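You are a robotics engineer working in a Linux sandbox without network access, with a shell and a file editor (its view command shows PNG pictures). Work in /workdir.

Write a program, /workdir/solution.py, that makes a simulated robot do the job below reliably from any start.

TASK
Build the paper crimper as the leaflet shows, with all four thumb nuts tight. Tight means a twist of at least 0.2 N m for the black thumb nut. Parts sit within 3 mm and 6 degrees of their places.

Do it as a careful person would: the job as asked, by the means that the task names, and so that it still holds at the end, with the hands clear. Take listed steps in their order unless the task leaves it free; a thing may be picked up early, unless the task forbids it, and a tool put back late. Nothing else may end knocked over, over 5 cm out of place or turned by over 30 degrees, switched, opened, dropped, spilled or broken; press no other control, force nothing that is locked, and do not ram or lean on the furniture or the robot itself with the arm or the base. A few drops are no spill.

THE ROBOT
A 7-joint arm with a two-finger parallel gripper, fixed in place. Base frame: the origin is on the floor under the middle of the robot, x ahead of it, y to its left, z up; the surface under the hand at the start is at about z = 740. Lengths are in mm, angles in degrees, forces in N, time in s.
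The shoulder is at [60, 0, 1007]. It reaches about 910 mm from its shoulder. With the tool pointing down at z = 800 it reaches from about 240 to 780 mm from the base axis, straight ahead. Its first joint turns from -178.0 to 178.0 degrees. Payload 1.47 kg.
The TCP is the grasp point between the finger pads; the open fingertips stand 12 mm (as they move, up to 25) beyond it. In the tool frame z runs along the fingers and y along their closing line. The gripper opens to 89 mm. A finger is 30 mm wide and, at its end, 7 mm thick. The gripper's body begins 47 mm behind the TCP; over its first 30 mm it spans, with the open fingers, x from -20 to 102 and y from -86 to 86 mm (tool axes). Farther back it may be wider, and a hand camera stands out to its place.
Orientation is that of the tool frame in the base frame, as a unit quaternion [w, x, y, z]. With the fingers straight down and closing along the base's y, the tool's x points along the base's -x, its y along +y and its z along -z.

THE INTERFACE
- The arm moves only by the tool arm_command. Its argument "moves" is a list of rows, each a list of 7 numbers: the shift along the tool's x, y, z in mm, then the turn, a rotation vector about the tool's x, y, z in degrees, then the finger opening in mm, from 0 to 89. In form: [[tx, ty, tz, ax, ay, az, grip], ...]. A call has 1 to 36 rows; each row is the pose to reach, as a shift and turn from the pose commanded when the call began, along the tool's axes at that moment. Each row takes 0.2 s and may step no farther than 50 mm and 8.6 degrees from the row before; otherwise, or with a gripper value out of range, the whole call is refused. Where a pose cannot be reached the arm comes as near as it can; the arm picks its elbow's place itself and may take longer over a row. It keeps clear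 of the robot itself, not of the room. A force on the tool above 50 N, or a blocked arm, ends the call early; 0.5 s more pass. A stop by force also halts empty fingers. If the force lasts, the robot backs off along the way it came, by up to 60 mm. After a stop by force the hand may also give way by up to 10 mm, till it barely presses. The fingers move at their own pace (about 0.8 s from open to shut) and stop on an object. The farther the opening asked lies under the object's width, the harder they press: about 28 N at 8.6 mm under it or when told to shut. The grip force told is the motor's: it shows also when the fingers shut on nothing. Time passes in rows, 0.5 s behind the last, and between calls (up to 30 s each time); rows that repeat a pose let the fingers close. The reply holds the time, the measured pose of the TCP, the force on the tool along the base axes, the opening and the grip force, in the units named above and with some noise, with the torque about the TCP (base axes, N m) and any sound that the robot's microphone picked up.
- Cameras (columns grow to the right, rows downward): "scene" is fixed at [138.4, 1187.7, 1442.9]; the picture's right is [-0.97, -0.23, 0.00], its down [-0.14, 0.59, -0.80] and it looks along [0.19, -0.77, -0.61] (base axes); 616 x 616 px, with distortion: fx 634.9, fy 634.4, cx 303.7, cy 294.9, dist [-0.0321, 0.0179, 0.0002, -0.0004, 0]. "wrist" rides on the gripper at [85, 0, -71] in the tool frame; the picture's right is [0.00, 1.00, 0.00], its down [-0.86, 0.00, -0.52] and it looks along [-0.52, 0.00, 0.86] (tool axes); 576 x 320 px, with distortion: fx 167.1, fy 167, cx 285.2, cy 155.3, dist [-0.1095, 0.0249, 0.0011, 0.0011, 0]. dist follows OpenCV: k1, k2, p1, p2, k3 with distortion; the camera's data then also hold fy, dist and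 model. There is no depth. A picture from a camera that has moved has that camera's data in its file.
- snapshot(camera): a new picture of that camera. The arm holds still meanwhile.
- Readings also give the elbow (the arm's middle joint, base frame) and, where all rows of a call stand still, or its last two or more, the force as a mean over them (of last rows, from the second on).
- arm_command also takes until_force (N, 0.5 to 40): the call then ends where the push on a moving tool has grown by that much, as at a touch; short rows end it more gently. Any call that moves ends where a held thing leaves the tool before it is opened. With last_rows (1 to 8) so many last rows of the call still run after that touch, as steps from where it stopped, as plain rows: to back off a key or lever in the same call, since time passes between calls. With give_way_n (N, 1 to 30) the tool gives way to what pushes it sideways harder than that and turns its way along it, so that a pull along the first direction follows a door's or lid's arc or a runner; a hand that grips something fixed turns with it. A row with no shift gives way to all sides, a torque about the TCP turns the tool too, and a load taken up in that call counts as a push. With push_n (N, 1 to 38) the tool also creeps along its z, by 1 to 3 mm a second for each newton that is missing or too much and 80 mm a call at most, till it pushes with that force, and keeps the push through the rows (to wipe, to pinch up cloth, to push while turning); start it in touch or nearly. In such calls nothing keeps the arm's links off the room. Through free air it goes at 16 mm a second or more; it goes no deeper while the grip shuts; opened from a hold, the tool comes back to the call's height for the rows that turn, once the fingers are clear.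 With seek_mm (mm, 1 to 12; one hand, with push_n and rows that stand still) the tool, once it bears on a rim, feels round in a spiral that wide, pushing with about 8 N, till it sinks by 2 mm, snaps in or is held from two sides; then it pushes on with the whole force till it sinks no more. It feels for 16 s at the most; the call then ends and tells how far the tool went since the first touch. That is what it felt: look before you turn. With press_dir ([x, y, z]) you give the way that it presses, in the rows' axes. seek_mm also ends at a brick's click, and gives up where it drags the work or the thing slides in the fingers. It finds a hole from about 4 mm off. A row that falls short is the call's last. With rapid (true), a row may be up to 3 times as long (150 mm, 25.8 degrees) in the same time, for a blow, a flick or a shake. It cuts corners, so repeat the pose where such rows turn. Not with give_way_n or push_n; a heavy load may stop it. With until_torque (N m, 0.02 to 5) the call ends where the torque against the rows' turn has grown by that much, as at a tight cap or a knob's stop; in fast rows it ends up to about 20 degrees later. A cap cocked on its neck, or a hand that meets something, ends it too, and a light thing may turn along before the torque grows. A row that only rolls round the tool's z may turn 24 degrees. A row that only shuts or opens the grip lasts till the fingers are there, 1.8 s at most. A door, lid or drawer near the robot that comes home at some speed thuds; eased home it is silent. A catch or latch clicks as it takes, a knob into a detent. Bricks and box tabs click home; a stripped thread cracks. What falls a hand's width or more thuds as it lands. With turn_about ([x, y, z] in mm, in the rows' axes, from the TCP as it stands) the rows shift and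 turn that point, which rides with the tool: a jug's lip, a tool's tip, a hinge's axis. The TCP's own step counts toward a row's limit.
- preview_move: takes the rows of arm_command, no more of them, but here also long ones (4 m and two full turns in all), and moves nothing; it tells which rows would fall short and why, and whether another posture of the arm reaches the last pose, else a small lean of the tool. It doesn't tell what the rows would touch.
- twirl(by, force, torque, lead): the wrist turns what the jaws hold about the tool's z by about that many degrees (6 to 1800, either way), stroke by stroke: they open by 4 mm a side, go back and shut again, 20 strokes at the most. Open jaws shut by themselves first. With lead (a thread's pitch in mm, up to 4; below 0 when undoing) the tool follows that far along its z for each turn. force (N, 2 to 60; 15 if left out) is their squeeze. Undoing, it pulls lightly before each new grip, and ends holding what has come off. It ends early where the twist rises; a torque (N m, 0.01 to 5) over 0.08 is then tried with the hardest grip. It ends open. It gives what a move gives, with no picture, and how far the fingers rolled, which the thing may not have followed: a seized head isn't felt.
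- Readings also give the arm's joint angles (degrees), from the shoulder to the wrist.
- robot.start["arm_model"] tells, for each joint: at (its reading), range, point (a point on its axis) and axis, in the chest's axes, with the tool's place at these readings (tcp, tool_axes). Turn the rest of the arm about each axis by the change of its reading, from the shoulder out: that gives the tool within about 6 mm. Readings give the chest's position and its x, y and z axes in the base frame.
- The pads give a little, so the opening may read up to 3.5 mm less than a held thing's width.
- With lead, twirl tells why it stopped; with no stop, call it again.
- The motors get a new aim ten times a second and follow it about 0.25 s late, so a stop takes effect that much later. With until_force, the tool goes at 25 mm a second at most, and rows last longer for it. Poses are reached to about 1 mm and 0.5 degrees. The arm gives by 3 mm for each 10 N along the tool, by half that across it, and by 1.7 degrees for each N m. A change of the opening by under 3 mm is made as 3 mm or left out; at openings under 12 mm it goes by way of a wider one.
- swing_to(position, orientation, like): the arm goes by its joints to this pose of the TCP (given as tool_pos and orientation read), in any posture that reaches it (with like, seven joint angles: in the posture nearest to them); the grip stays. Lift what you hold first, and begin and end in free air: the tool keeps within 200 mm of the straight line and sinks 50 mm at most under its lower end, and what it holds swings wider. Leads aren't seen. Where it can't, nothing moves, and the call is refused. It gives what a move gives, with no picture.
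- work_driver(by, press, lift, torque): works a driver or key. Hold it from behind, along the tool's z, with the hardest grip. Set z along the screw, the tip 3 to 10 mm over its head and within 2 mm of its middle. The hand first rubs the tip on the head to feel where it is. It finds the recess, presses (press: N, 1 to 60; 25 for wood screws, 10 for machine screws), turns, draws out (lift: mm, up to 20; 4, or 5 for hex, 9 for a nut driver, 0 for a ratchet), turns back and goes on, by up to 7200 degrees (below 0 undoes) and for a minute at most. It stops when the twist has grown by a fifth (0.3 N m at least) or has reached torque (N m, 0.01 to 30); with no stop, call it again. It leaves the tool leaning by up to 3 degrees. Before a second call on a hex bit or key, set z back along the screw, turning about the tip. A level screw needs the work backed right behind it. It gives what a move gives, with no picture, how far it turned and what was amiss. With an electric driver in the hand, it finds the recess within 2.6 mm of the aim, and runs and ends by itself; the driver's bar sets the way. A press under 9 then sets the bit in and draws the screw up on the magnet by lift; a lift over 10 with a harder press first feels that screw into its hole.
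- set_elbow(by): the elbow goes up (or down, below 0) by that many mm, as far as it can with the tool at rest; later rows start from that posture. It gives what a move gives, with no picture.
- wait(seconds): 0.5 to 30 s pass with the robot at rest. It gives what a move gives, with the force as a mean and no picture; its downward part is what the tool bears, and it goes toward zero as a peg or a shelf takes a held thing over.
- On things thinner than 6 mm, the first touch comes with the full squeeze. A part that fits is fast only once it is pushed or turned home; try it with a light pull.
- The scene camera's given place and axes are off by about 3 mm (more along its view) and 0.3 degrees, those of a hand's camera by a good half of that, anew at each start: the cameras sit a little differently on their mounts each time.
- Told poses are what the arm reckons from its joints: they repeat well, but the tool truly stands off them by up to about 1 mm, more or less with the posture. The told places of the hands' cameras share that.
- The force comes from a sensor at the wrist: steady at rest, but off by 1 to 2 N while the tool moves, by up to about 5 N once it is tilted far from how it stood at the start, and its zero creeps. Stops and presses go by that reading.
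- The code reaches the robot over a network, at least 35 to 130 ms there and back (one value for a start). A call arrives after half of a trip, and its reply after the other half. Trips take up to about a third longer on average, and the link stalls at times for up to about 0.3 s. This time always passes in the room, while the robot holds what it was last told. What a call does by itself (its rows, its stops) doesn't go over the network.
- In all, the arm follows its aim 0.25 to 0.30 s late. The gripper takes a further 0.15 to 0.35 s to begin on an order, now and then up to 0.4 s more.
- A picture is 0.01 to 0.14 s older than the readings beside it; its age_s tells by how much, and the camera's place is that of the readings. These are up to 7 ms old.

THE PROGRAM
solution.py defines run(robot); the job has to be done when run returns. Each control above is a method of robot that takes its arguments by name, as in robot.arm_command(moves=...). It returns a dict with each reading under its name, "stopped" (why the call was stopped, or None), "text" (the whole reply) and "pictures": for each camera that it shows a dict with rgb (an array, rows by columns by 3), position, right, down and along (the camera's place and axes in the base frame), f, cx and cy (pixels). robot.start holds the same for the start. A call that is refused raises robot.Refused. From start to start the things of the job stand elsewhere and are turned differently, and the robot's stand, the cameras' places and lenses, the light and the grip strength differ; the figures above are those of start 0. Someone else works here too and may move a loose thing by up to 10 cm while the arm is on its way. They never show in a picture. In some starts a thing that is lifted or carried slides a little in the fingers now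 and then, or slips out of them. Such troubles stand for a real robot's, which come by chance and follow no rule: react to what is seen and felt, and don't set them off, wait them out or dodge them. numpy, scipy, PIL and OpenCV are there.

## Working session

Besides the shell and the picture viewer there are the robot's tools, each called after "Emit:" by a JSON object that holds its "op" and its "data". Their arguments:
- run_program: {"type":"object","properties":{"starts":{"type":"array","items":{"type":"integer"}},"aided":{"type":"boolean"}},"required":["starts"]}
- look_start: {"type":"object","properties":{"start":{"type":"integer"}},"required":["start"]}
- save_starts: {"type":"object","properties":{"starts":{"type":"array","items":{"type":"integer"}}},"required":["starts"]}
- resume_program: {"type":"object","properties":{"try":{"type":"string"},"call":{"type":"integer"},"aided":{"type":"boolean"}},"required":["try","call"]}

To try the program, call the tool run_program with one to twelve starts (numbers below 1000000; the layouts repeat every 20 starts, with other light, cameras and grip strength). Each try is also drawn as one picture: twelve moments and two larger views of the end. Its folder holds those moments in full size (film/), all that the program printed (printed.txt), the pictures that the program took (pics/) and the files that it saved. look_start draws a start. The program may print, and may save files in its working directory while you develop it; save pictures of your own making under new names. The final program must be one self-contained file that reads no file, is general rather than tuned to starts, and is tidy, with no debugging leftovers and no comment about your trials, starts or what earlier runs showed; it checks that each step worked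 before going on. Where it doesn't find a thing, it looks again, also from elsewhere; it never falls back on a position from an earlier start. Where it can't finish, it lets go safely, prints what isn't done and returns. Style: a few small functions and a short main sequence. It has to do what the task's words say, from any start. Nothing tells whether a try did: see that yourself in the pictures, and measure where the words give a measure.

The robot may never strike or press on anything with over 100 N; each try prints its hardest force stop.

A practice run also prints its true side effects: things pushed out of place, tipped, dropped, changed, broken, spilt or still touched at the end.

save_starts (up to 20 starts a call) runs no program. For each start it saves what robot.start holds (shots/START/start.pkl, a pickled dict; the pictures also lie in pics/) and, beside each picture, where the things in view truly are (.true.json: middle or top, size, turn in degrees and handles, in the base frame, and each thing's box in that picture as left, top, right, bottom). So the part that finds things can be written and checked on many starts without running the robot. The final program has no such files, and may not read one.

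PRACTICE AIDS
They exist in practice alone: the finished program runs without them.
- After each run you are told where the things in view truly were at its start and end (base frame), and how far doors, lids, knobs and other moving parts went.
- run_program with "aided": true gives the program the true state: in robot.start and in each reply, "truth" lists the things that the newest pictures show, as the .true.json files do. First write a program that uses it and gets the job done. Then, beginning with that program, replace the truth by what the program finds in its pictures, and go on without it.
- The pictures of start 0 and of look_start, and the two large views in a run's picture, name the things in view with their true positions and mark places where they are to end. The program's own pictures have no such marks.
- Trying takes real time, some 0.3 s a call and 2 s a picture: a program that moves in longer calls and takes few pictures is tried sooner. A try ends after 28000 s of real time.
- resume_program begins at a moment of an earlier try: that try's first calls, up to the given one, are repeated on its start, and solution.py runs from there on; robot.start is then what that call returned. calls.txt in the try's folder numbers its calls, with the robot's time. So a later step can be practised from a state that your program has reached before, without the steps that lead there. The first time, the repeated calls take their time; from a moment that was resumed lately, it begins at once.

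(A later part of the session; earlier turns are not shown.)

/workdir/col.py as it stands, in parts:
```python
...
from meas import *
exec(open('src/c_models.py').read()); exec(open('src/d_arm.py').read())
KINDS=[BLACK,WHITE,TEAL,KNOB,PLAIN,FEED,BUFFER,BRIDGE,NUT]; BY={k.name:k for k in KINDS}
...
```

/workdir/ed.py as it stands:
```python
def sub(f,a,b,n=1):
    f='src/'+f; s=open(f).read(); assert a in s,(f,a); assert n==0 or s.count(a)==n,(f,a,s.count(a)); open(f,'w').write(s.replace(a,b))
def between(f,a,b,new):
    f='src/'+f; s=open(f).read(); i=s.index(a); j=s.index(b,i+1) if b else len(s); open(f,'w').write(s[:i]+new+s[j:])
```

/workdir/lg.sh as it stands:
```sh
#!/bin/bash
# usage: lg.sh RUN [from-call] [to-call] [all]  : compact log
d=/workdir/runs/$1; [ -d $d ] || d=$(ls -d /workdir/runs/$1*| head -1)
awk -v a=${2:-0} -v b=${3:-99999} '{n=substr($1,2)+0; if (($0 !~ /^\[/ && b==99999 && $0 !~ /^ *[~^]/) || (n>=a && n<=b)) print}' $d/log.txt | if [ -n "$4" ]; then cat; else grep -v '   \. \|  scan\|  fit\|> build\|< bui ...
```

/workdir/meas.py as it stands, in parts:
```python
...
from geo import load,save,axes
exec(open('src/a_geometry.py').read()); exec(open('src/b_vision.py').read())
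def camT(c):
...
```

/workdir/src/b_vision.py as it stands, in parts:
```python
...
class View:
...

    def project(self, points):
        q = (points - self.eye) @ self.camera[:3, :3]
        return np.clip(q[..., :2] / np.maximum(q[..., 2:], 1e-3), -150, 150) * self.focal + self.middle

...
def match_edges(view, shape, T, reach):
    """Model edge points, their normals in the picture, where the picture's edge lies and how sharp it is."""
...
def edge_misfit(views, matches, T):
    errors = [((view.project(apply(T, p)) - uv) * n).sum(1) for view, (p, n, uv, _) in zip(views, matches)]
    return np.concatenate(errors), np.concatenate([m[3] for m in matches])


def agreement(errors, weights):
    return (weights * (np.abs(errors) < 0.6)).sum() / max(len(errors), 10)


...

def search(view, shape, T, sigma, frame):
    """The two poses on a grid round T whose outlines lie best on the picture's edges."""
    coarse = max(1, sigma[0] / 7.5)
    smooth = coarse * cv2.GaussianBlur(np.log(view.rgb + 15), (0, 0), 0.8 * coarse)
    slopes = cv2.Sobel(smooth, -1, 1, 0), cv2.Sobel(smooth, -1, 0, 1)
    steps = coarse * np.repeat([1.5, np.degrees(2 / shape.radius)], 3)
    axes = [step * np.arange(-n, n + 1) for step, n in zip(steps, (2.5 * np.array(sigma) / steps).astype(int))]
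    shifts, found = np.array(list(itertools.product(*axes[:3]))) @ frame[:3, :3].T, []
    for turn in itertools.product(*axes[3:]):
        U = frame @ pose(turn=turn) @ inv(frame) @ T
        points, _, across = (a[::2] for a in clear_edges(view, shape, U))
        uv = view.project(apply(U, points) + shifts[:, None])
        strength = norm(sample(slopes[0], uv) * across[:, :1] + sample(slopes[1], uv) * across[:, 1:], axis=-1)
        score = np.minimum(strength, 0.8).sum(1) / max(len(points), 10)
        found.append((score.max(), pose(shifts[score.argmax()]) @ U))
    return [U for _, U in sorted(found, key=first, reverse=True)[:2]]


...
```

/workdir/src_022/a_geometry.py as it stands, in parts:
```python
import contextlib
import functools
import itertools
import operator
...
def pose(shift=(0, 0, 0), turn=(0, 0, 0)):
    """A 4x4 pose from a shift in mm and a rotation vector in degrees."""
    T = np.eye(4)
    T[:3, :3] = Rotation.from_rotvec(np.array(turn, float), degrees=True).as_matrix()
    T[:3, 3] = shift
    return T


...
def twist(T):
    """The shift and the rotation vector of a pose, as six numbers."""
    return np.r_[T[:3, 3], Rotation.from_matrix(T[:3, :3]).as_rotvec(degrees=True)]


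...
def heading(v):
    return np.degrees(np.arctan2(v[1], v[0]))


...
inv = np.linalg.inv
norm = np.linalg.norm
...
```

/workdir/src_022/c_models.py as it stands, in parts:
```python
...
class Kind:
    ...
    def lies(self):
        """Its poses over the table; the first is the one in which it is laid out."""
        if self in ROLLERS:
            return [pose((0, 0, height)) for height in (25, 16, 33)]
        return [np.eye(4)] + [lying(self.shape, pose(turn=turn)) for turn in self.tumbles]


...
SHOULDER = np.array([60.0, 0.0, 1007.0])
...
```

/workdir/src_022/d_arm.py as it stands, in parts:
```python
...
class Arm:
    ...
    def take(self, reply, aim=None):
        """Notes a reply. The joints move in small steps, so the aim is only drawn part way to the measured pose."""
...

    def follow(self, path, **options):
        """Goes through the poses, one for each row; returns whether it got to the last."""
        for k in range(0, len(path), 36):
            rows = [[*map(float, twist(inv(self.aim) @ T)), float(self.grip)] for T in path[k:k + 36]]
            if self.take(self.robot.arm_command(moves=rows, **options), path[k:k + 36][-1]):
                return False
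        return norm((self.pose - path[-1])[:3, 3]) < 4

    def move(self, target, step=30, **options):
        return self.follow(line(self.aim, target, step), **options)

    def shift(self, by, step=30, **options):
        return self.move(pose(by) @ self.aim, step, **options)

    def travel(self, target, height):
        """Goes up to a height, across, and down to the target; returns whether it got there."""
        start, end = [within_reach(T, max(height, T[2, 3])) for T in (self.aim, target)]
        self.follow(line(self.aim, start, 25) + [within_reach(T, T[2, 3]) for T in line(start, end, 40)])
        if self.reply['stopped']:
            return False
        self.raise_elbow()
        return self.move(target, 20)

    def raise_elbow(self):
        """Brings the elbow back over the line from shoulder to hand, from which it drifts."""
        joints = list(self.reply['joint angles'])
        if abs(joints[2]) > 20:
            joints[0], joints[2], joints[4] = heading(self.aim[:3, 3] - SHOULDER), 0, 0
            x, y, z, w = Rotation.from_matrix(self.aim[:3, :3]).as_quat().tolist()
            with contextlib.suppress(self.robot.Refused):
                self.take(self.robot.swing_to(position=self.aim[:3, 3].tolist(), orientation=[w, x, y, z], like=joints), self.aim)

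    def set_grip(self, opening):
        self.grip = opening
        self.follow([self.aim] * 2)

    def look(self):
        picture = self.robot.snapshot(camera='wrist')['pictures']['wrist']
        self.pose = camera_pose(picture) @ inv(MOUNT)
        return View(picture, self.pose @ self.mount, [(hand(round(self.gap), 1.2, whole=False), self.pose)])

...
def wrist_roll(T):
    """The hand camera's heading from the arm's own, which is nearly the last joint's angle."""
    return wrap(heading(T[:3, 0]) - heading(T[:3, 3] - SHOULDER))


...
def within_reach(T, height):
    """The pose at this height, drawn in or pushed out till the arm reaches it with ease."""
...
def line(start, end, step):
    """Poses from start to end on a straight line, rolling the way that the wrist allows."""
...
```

```bash
cd /workdir; W=170 ./lg.sh 023_start68 795 812 all | grep -v " fit\| scan" | head -40; echo; W=170 ./lg.sh 023_start70 154 168 all | grep -v " fit\| scan" | head -30; python3 pic.py 023_start68 raw 477 479 803 805 2>&1 | tail -2; cat pic.py | head -40
```

```text
[795 1295s] . arm_c 4 [479.3, 474.1, 799.5] F [0.7, 0.7, -1.2] M-0.01 g 52.0 24.9 j [38, 43, 13, 85, -12, 53, 25] 
[796 1298s] . arm_c 15 [480.3, 474.6, 784.2] F [0.8, 0.4, 0.4] M0.00 g 52.0 24.9 j [39, 44, 13, 85, -12, 52, 25] stopped in row 14: touch; 
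[797 1300s] . arm_c 2 [479.5, 473.9, 784.3] F [1.0, 0.6, 0.0] M0.00 g 61.2 0.1 j [39, 44, 13, 85, -12, 52, 25] 
[798 1301s] . arm_c 5 [479.2, 474.8, 834.8] F [0.8, 0.9, -0.2] M-0.01 g 61.2 0.0 j [38, 40, 14, 84, -11, 57, 25] 
[798 1301s] < set_aside True 
[798 1301s] > pick feed block(479.9,474.3,740.3 y30.0 t0.0)
[798 1301s] > choose_grip feed block(479.9,474.3,740.3 y30.0 t0.0)
[798 1301s] < choose_grip feed block(0.0,0.0,44.3 y0.0 t0.0) w52 l0 BUILD 
[799 1302s] . arm_c 3 [479.6, 474.1, 891.6] F [0.5, 0.4, -0.7] M0.00 g 64.4 0.0 j [38, 37, 15, 79, -9, 66, 24] 
[800 1303s] . arm_c 1 [479.8, 474.0, 891.7] F [0.8, 0.6, -0.3] M-0.01 g 64.4 0.0 j [38, 37, 15, 79, -9, 66, 24] 
[801 1303s] > choose_grip feed block(480.1,473.9,740.3 y30.0 t0.0)
[801 1303s] < choose_grip feed block(0.0,0.0,44.3 y0.0 t0.0) w52 l0 BUILD 
[802 1308s] . arm_c 7 [480.0, 473.7, 815.0] F [0.7, 0.8, 0.1] M0.00 g 64.4 0.1 j [38, 42, 14, 84, -11, 56, 25] 
[804 1310s] . arm_c 2 [480.0, 474.0, 808.5] F [0.9, 0.6, 0.0] M0.00 g 64.4 0.2 j [38, 42, 13, 84, -11, 55, 25] 
[805 1312s] . arm_c 6 [480.0, 473.8, 784.3] F [0.7, 0.7, 0.0] M0.00 g 64.4 0.1 j [39, 45, 13, 84, -11, 52, 25] 
[806 1313s] . arm_c 2 [480.0, 473.8, 784.4] F [0.7, 0.8, 0.1] M0.00 g 52.0 24.9 j [39, 45, 13, 84, -11, 52, 25] 
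[808 1315s] . arm_c 5 [479.9, 473.4, 807.2] F [0.7, 0.8, -0.4] M-0.01 g 53.2 0.1 j [38, 42, 13, 84, -11, 55, 25] stops so far: 1, the hardest at 50 N stopped in row 5: th
[808 1315s] < pick feed block(-0.2,0.3,44.1 y-0.0 t0.2) w52 l0 BUILD 
[808 1315s] > insert feed block(-0.2,0.3,44.1 y-0.0 t0.2) w52 l0 BUILD
[808 1315s] < insert False [-0.8 0.2]
[808 1315s] > look_round 
[809 1316s] . arm_c 3 [480.1, 474.1, 837.1] F [0.9, 0.6, -0.1] M-0.01 g 41.6 0.0 j [38, 40, 14, 82, -10, 59, 24] stops so far: 1, the hardest at 50 N
[810 1318s] . arm_c 6 [480.2, 473.5, 940.7] F [0.7, 0.9, -0.2] M-0.01 g 41.6 0.0 j [38, 35, 15, 74, -9, 72, 23] stops so far: 1, the hardest at 50 N
[811 1320s] . arm_c 2 [480.2, 473.7, 939.5] F [0.6, 0.7, 0.1] M-0.01 g 88.8 0.0 j [38, 35, 15, 74, -9, 72, 23] stops so far: 1, the hardest at 50 N
[812 1320s] < look_round None 
[812 1320s] > search_base feed block

[155 326s] . arm_c 5 [459.6, -292.4, 800.5] F [0.2, 0.3, -0.4] M-0.04 g 73.9 25.2 j [-21, 63, 15, 77, 115, -82, -36] 
[155 326s] < pick black(0.0,14.5,22.1 y89.9 t35.3) w74 l55 TURN 
[155 326s] > set_aside black(0.0,14.5,22.1 y89.9 t35.3) w74 l55 TURN
[155 326s] > free_spot black(0.0,14.5,22.1 y89.9 t35.3) w74 l55 TURN (459.6,-292.4,800.5 y-120.1 t55.0)
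[155 326s] > choose_grip black(456.0,-300.4,740.4 y150.0 t0.0)
[155 326s] < choose_grip black(-0.0,0.0,41.9 y180.0 t0.0) w22 l0 BUILD 
[155 326s] < free_spot black(456.0,-300.4,740.4 y150.0 t0.0) 
[156 331s] . arm_c 18 [448.9, -313.3, 927.9] F [0.4, 0.6, -0.2] M0.03 g 73.9 24.8 j [-77, 64, 64, 56, 161, -85, -92] 
[157 333s] . arm_c 7 [448.5, -312.8, 790.5] F [0.6, 0.3, -0.4] M0.04 g 73.9 25.1 j [-78, 75, 60, 62, 155, -73, -96] 
[158 333s] > has_slid black(0.0,14.5,22.1 y89.9 t35.3) w74 l55 TURN
[158 333s] < has_slid False 
[159 334s] . arm_c 4 [448.3, -312.9, 776.6] F [0.5, 0.1, -0.4] M0.05 g 73.9 24.8 j [-78, 77, 60, 61, 154, -72, -97] 
[160 337s] . arm_c 14 [448.8, -312.9, 763.4] F [0.4, 0.4, 0.6] M0.05 g 73.9 25.2 j [-78, 79, 60, 60, 154, -72, -98] stopped in row 12: touch; 
[161 338s] . arm_c 2 [448.8, -312.9, 763.4] F [0.4, 0.1, 0.2] M0.05 g 83.2 0.0 j [-78, 79, 60, 60, 154, -72, -98] 
[162 340s] . arm_c 5 [448.3, -313.1, 813.3] F [0.3, 0.2, -0.1] M0.03 g 83.2 0.1 j [-79, 74, 62, 62, 155, -75, -95] 
[162 340s] < set_aside True 
[162 340s] > pick black(456.0,-300.4,740.4 y150.0 t0.0)
[162 340s] > choose_grip black(456.0,-300.4,740.4 y150.0 t0.0)
[162 340s] < choose_grip black(-0.0,0.0,41.9 y180.0 t0.0) w22 l0 BUILD 
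[163 343s] . arm_c 21 [449.5, -309.9, 917.9] F [0.1, 0.0, 0.1] M0.02 g 34.4 0.0 j [-58, 64, 34, 40, 175, -95, -116] out of reach, approached as far as the arm can: row 9 
[164 348s] . swing 0 [449.9, -310.1, 918.2] F [0.6, 0.1, 0.1] M0.06 g 34.4 0.0 j [-75, 24, 31, 99, 12, 76, 53] 
[165 351s] . arm_c 13 [455.8, -300.4, 873.5] F [0.3, 0.4, 0.4] M0.00 g 34.4 0.1 j [-74, 14, 39, 119, -12, 50, 1] 
[166 351s] > choose_grip black(455.9,-300.3,766.4 y150.2 t0.0)OVER
[166 351s] < choose_grip black(0.0,10.3,0.8 y-90.0 t55.0) w74 l55 TURN 
[167 359s] . arm_c 21 [460.4, -291.3, 916.6] F [0.5, 0.2, -0.2] M-0.07 g 85.6 0.1 j [-54, 26, 46, 111, -66, 90, 138] 
[168 361s] . swing 0 [461.0, -291.2, 916.2] F [0.3, 0.5, -0.2] M-0.04 g 85.6 0.1 j [10, 21, -28, 114, -47, 71, 128] 
"""pic.py RUN call [call...] : tiles the wrist pictures taken at these calls, with fits drawn"""
import sys, glob, json, pickle, numpy as np, cv2
from PIL import Image
src=''.join(open(f).read() for f in sorted(glob.glob('/workdir/src/[a-g]_*.py'))); exec(src)
def rundir(r): return sorted(glob.glob(f'/workdir/runs/{r}*'),key=len)[0]
def picture(r, call):
    d=rundir(r); calls=[l.split() for l in open(d+'/calls.txt') if l[0].isdigit()]
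    k=sum(1 for c in calls if c[-1]=='snapshot' and int(c[0])<=call)
    f=sorted((g for g in glob.glob(d+'/pics/*.png') if '/000_' not in g), key=lambda g:int(g.split('/')[-1].split('_')[0]))[k-1]; j=json.load(open(f[:-4]+'.json'))
    j['rgb']=np.array(Image.open(f).convert('RGB')); return j
def fits(r): return pickle.load(open(rundir(r)+'/fits.pkl','rb'))
def shape_of(name): return next(k.shape for k in KINDS+[BASE] if k.name==name)
if __name__=='__main__':
    r=sys.argv[1]; args=sys.argv[2:]; S=2 if len(args)<=2 else 1; crop=[28,30,628,330]; draw=True
    if args[0]=='raw': draw=False; args=args[1:]
    if ',' in args[0]: crop=[int(v) for v in args[0].split(',')]; args=args[1:]; S=crop[4]
    tiles=[]
    for c in map(int,args):
        p=picture(r,c); im=cv2.resize(View(p,np.eye(4)).rgb.clip(0,255).astype(np.uint8),None,fx=S,fy=S,interpolation=cv2.INTER_CUBIC)
        for f in fits(r) if draw else []:
            if f['n']==c and f['name']!='?':
                v=View(p,f['camera']); sh=shape_of(f['name']); pts,_=sh.outline(apply(inv(f['T']),v.eye))
                for u in v.project(apply(f['T'],pts)): cv2.circle(im,tuple(np.round((u+.5)*S-.5).astype(int).clip(-999,9999).tolist()),0,(255,0,0),-1)
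        if crop: im=im[crop[1]*S:crop[3]*S,crop[0]*S:crop[2]*S].copy()
        cv2.putText(im,str(c),(3,14),0,.5,(255,0,255),1); tiles.append(im)
    n=max(1,min(len(tiles),1250//tiles[0].shape[1]))
    while len(tiles)%n: tiles.append(0*tiles[0])
    Image.fromarray(np.vstack([np.hstack(tiles[i:i+n]) for i in range(0,len(tiles),n)])).save('/workdir/view/p.png')
```

```bash
cd /workdir; grep "^\[808" runs/023_start68/log.txt | head -1 | cut -c1-600; grep -h "stops so far: 1" runs/02[23]*/log.txt | grep "stopped in" | grep -v "changed by as much" | cut -c1-420 | head; grep -l "stops so far" runs/*/log.txt; python3 pic.py 023_start68 raw 803 807
```

```text
[808 1315s]   . arm_c 5 [479.9, 473.4, 807.2] F [0.7, 0.8, -0.4] M-0.01 g 53.2 0.1 j [38, 42, 13, 84, -11, 55, 25] stops so far: 1, the hardest at 50 N stopped in row 5: the force on the tool passed its limit at 50 N (the readings are from after the stop); the commanded pose is now the measured one
[808 1315s]   . arm_c 5 [479.9, 473.4, 807.2] F [0.7, 0.8, -0.4] M-0.01 g 53.2 0.1 j [38, 42, 13, 84, -11, 55, 25] stops so far: 1, the hardest at 50 N stopped in row 5: the force on the tool passed its limit at 50 N (the readings are from after the stop); the commanded pose is now the measured one
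runs/023_start68/log.txt
```

View /workdir/view/p.png

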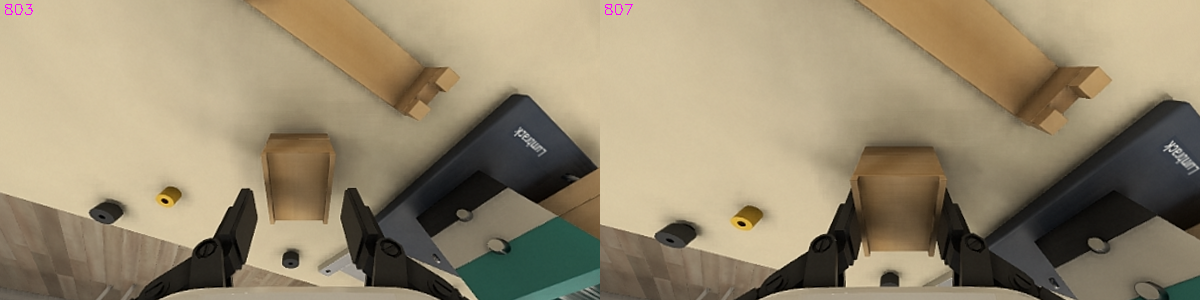

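```bash
cd /workdir; cp -r src src_023; python3 - <<'E'
from ed import *
# ---- geometry / vision
sub('a_geometry.py','import contextlib\n','import contextlib\nimport copy\n')
sub('b_vision.py','''    def project(self, points):''','''    def behind(self, blockers):
        """The same view with more shapes that block its sight."""
        view = copy.copy(self)
        view.blockers = self.blockers + blockers
        return view

    def project(self, points):''')
sub('b_vision.py','''def search(view, shape''','''def support(views, shape, T):
    """How many more of the shape's edges agree with the views than would by chance."""
    errors, weights = edge_misfit(views, [match_edges(view, shape, T, 1.5) for view in views], T)
    return (agreement(errors, weights) - 0.4) * len(errors)


def search(view, shape''')
sub('c_models.py','''            return [pose((0, 0, height)) for height in (25, 16, 33)]''','''            return [pose((0, 0, height)) for height in (25, 16)]''')
sub('c_models.py','''"""Its poses over the table; the first is the one in which it is laid out."""''','''"""Its poses over the table; the first is the one in which it is laid out (a roller in its rest)."""''')
# ---- arm
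between('d_arm.py','    def follow(','    def move(','''    def follow(self, path, **options):
        """Goes through the poses, one for each row; returns whether it got to the last."""
        for poses in (path[k:k + 36] for k in range(0, len(path), 36)):
            rows = [[*map(float, twist(inv(self.aim) @ T)), float(self.grip)] for T in poses]
            if self.take(self.robot.arm_command(moves=rows, **options), poses[-1]) or not self.is_at(poses[-1]):
                return False
        return True

    def is_at(self, T, within=4):
        off = twist(inv(T) @ self.pose)
        return norm(off[:3]) < within and norm(off[3:]) < within / 2

''')
between('d_arm.py','    def travel(','    def set_grip','''    def travel(self, target, height):
        """Goes up to a height, across, and down to the target; returns whether it got there."""
        for _ in range(3):
            start, end = [within_reach(T, max(height, T[2, 3])) for T in (self.aim, target)]
            path = line(self.aim, start, 25)
            for T in line(start, end, 40):
                path += line(path[-1], within_reach(T, T[2, 3]), 48)
            self.follow(path)
            if self.reply['stopped']:
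                break
            self.raise_elbow()
            if self.is_at(end, 30):
                return self.move(target, 20)
        return False

    def raise_elbow(self):
        """Brings the elbow back over the line from shoulder to hand, from which it drifts, and the wrist with it."""
        joints = list(self.reply['joint angles'])
        if abs(joints[2]) > 20 or abs(joints[4]) > 110:
            joints[0], joints[2], joints[4:] = heading(self.aim[:3, 3] - SHOULDER), 0, (0, 60, -wrist_roll(self.aim))
            x, y, z, w = Rotation.from_matrix(self.aim[:3, :3]).as_quat().tolist()
            with contextlib.suppress(self.robot.Refused):
                reply = self.robot.swing_to(position=self.aim[:3, 3].tolist(), orientation=[w, x, y, z], like=joints)
                self.take(reply, self.aim)

''')
E
grep -h "arm_c" runs/022_start43/log.txt | awk 'NR%40==0' | cut -c1-150; grep -h "swing" runs/02[23]*/log.txt | grep -v mount | sed 's/.* j //' | head -40 | paste - - - -
```

```text
[64 125s]   . arm_c 2 [479.4, 132.5, 827.6] F [0.3, 0.0, 0.5] g 30.7 0.1 j [31, 7, -14, 134, 2, 38, 16] 
[120 223s]   . arm_c 5 [534.8, -52.5, 817.2] F [0.1, 0.0, -1.9] g 29.6 21.1 j [0, 14, -6, 126, 3, 40, 82] 
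[173 322s]   . arm_c 7 [479.7, 131.5, 906.6] F [0.0, 0.0, 0.9] g 30.7 0.1 j [27, -2, -10, 130, 0, 52, 18] 
[230 420s]   . arm_c 5 [479.9, 131.9, 907.0] F [0.3, -0.5, 1.2] g 30.4 0.1 j [7, -2, 11, 130, 0, 52, 18] 
[290 521s]   . arm_c 2 [451.3, 708.9, 885.2] F [0.2, 0.1, 1.1] g 81.9 0.1 j [54, 60, 9, 49, 12, 44, -39] 
[346 616s]   . arm_c 3 [611.0, 80.9, 798.0] F [0.4, 0.0, 1.4] g 30.1 0.0 j [20, 30, -13, 107, 9, 45, -28] 
[404 706s]   . arm_c 2 [298.8, 179.6, 791.0] F [0.5, 0.0, 1.1] g 38.1 0.0 j [40, -11, -4, 163, -1, 28, -63] 
[464 1109s]   . arm_c 11 [460.9, -260.4, 916.5] F [0.7, -0.1, 0.8] g 36.5 0.1 j [-14, 5, -20, 120, 2, 55, -5] 
[521 1505s]   . arm_c 7 [506.8, 131.8, 891.5] F [0.0, -0.7, 0.5] g 32.3 0.1 j [14, 5, 2, 124, 0, 51, 76] 
[38, 18, 0, 96, 0, 66, -137] 	[43, 20, -1, 100, 0, 60, 136] 	[34, 2, 20, 112, -1, 66, 9] 	[49, -15, 6, 142, -9, 24, 17] 
[77, 20, 2, 88, -1, 72, 35] 	[8, 59, -2, 42, 2, 59, -2] 	[20, 1, 26, 114, -1, 65, 1] 	[41, -16, 5, 143, 3, 23, -2] 
[71, 13, 3, 98, -1, 68, 28] 	[69, 16, 6, 100, -2, 62, 16] 	[16, 15, -7, 107, 2, 58, 84] 	[57, 11, 4, 102, -1, 68, 16] 
[0, 49, -4, 43, 3, 88, -47] 	[19, 1, 26, 114, -1, 65, 1] 	[40, -16, 5, 144, 3, 22, -2] 	[71, 13, 3, 98, -1, 69, 29] 
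[8, 46, -8, 48, 6, 87, -43] 	[48, 8, 5, 105, -1, 67, 9] 	[10, 26, -3, 80, 1, 74, -38] 	[59, 5, 3, 108, 0, 66, 17] 
[2, 48, -3, 44, 2, 88, -45] 	[38, 7, 8, 107, -1, 67, 1] 	[3, 38, -1, 62, 1, 81, -43] 	[43, 2, 12, 112, -1, 65, 9] 
[77, 21, 3, 88, -1, 72, 35] 	[13, 32, -6, 71, 3, 77, -38] 	[58, 11, 4, 102, -1, 68, 16] 	[0, 49, -3, 43, 2, 88, -48] 
[19, 1, 27, 114, -1, 65, 1] 	[40, -16, 5, 143, 3, 23, -2] 	[71, 13, 3, 98, -1, 68, 28] 	[8, 46, -8, 48, 6, 86, -43] 
[50, 8, 4, 105, 0, 67, 9] 	[10, 26, -3, 80, 1, 74, -38] 	[52, 5, 10, 109, -1, 66, 17] 	[83, 30, 2, 74, -1, 76, 40] 
[2, 47, -3, 46, 2, 87, -46] 	[44, 7, 2, 107, 0, 67, 1] 	[4, 38, -1, 62, 1, 80, -43] 	[40, 2, 14, 112, 0, 66, 9] 
```

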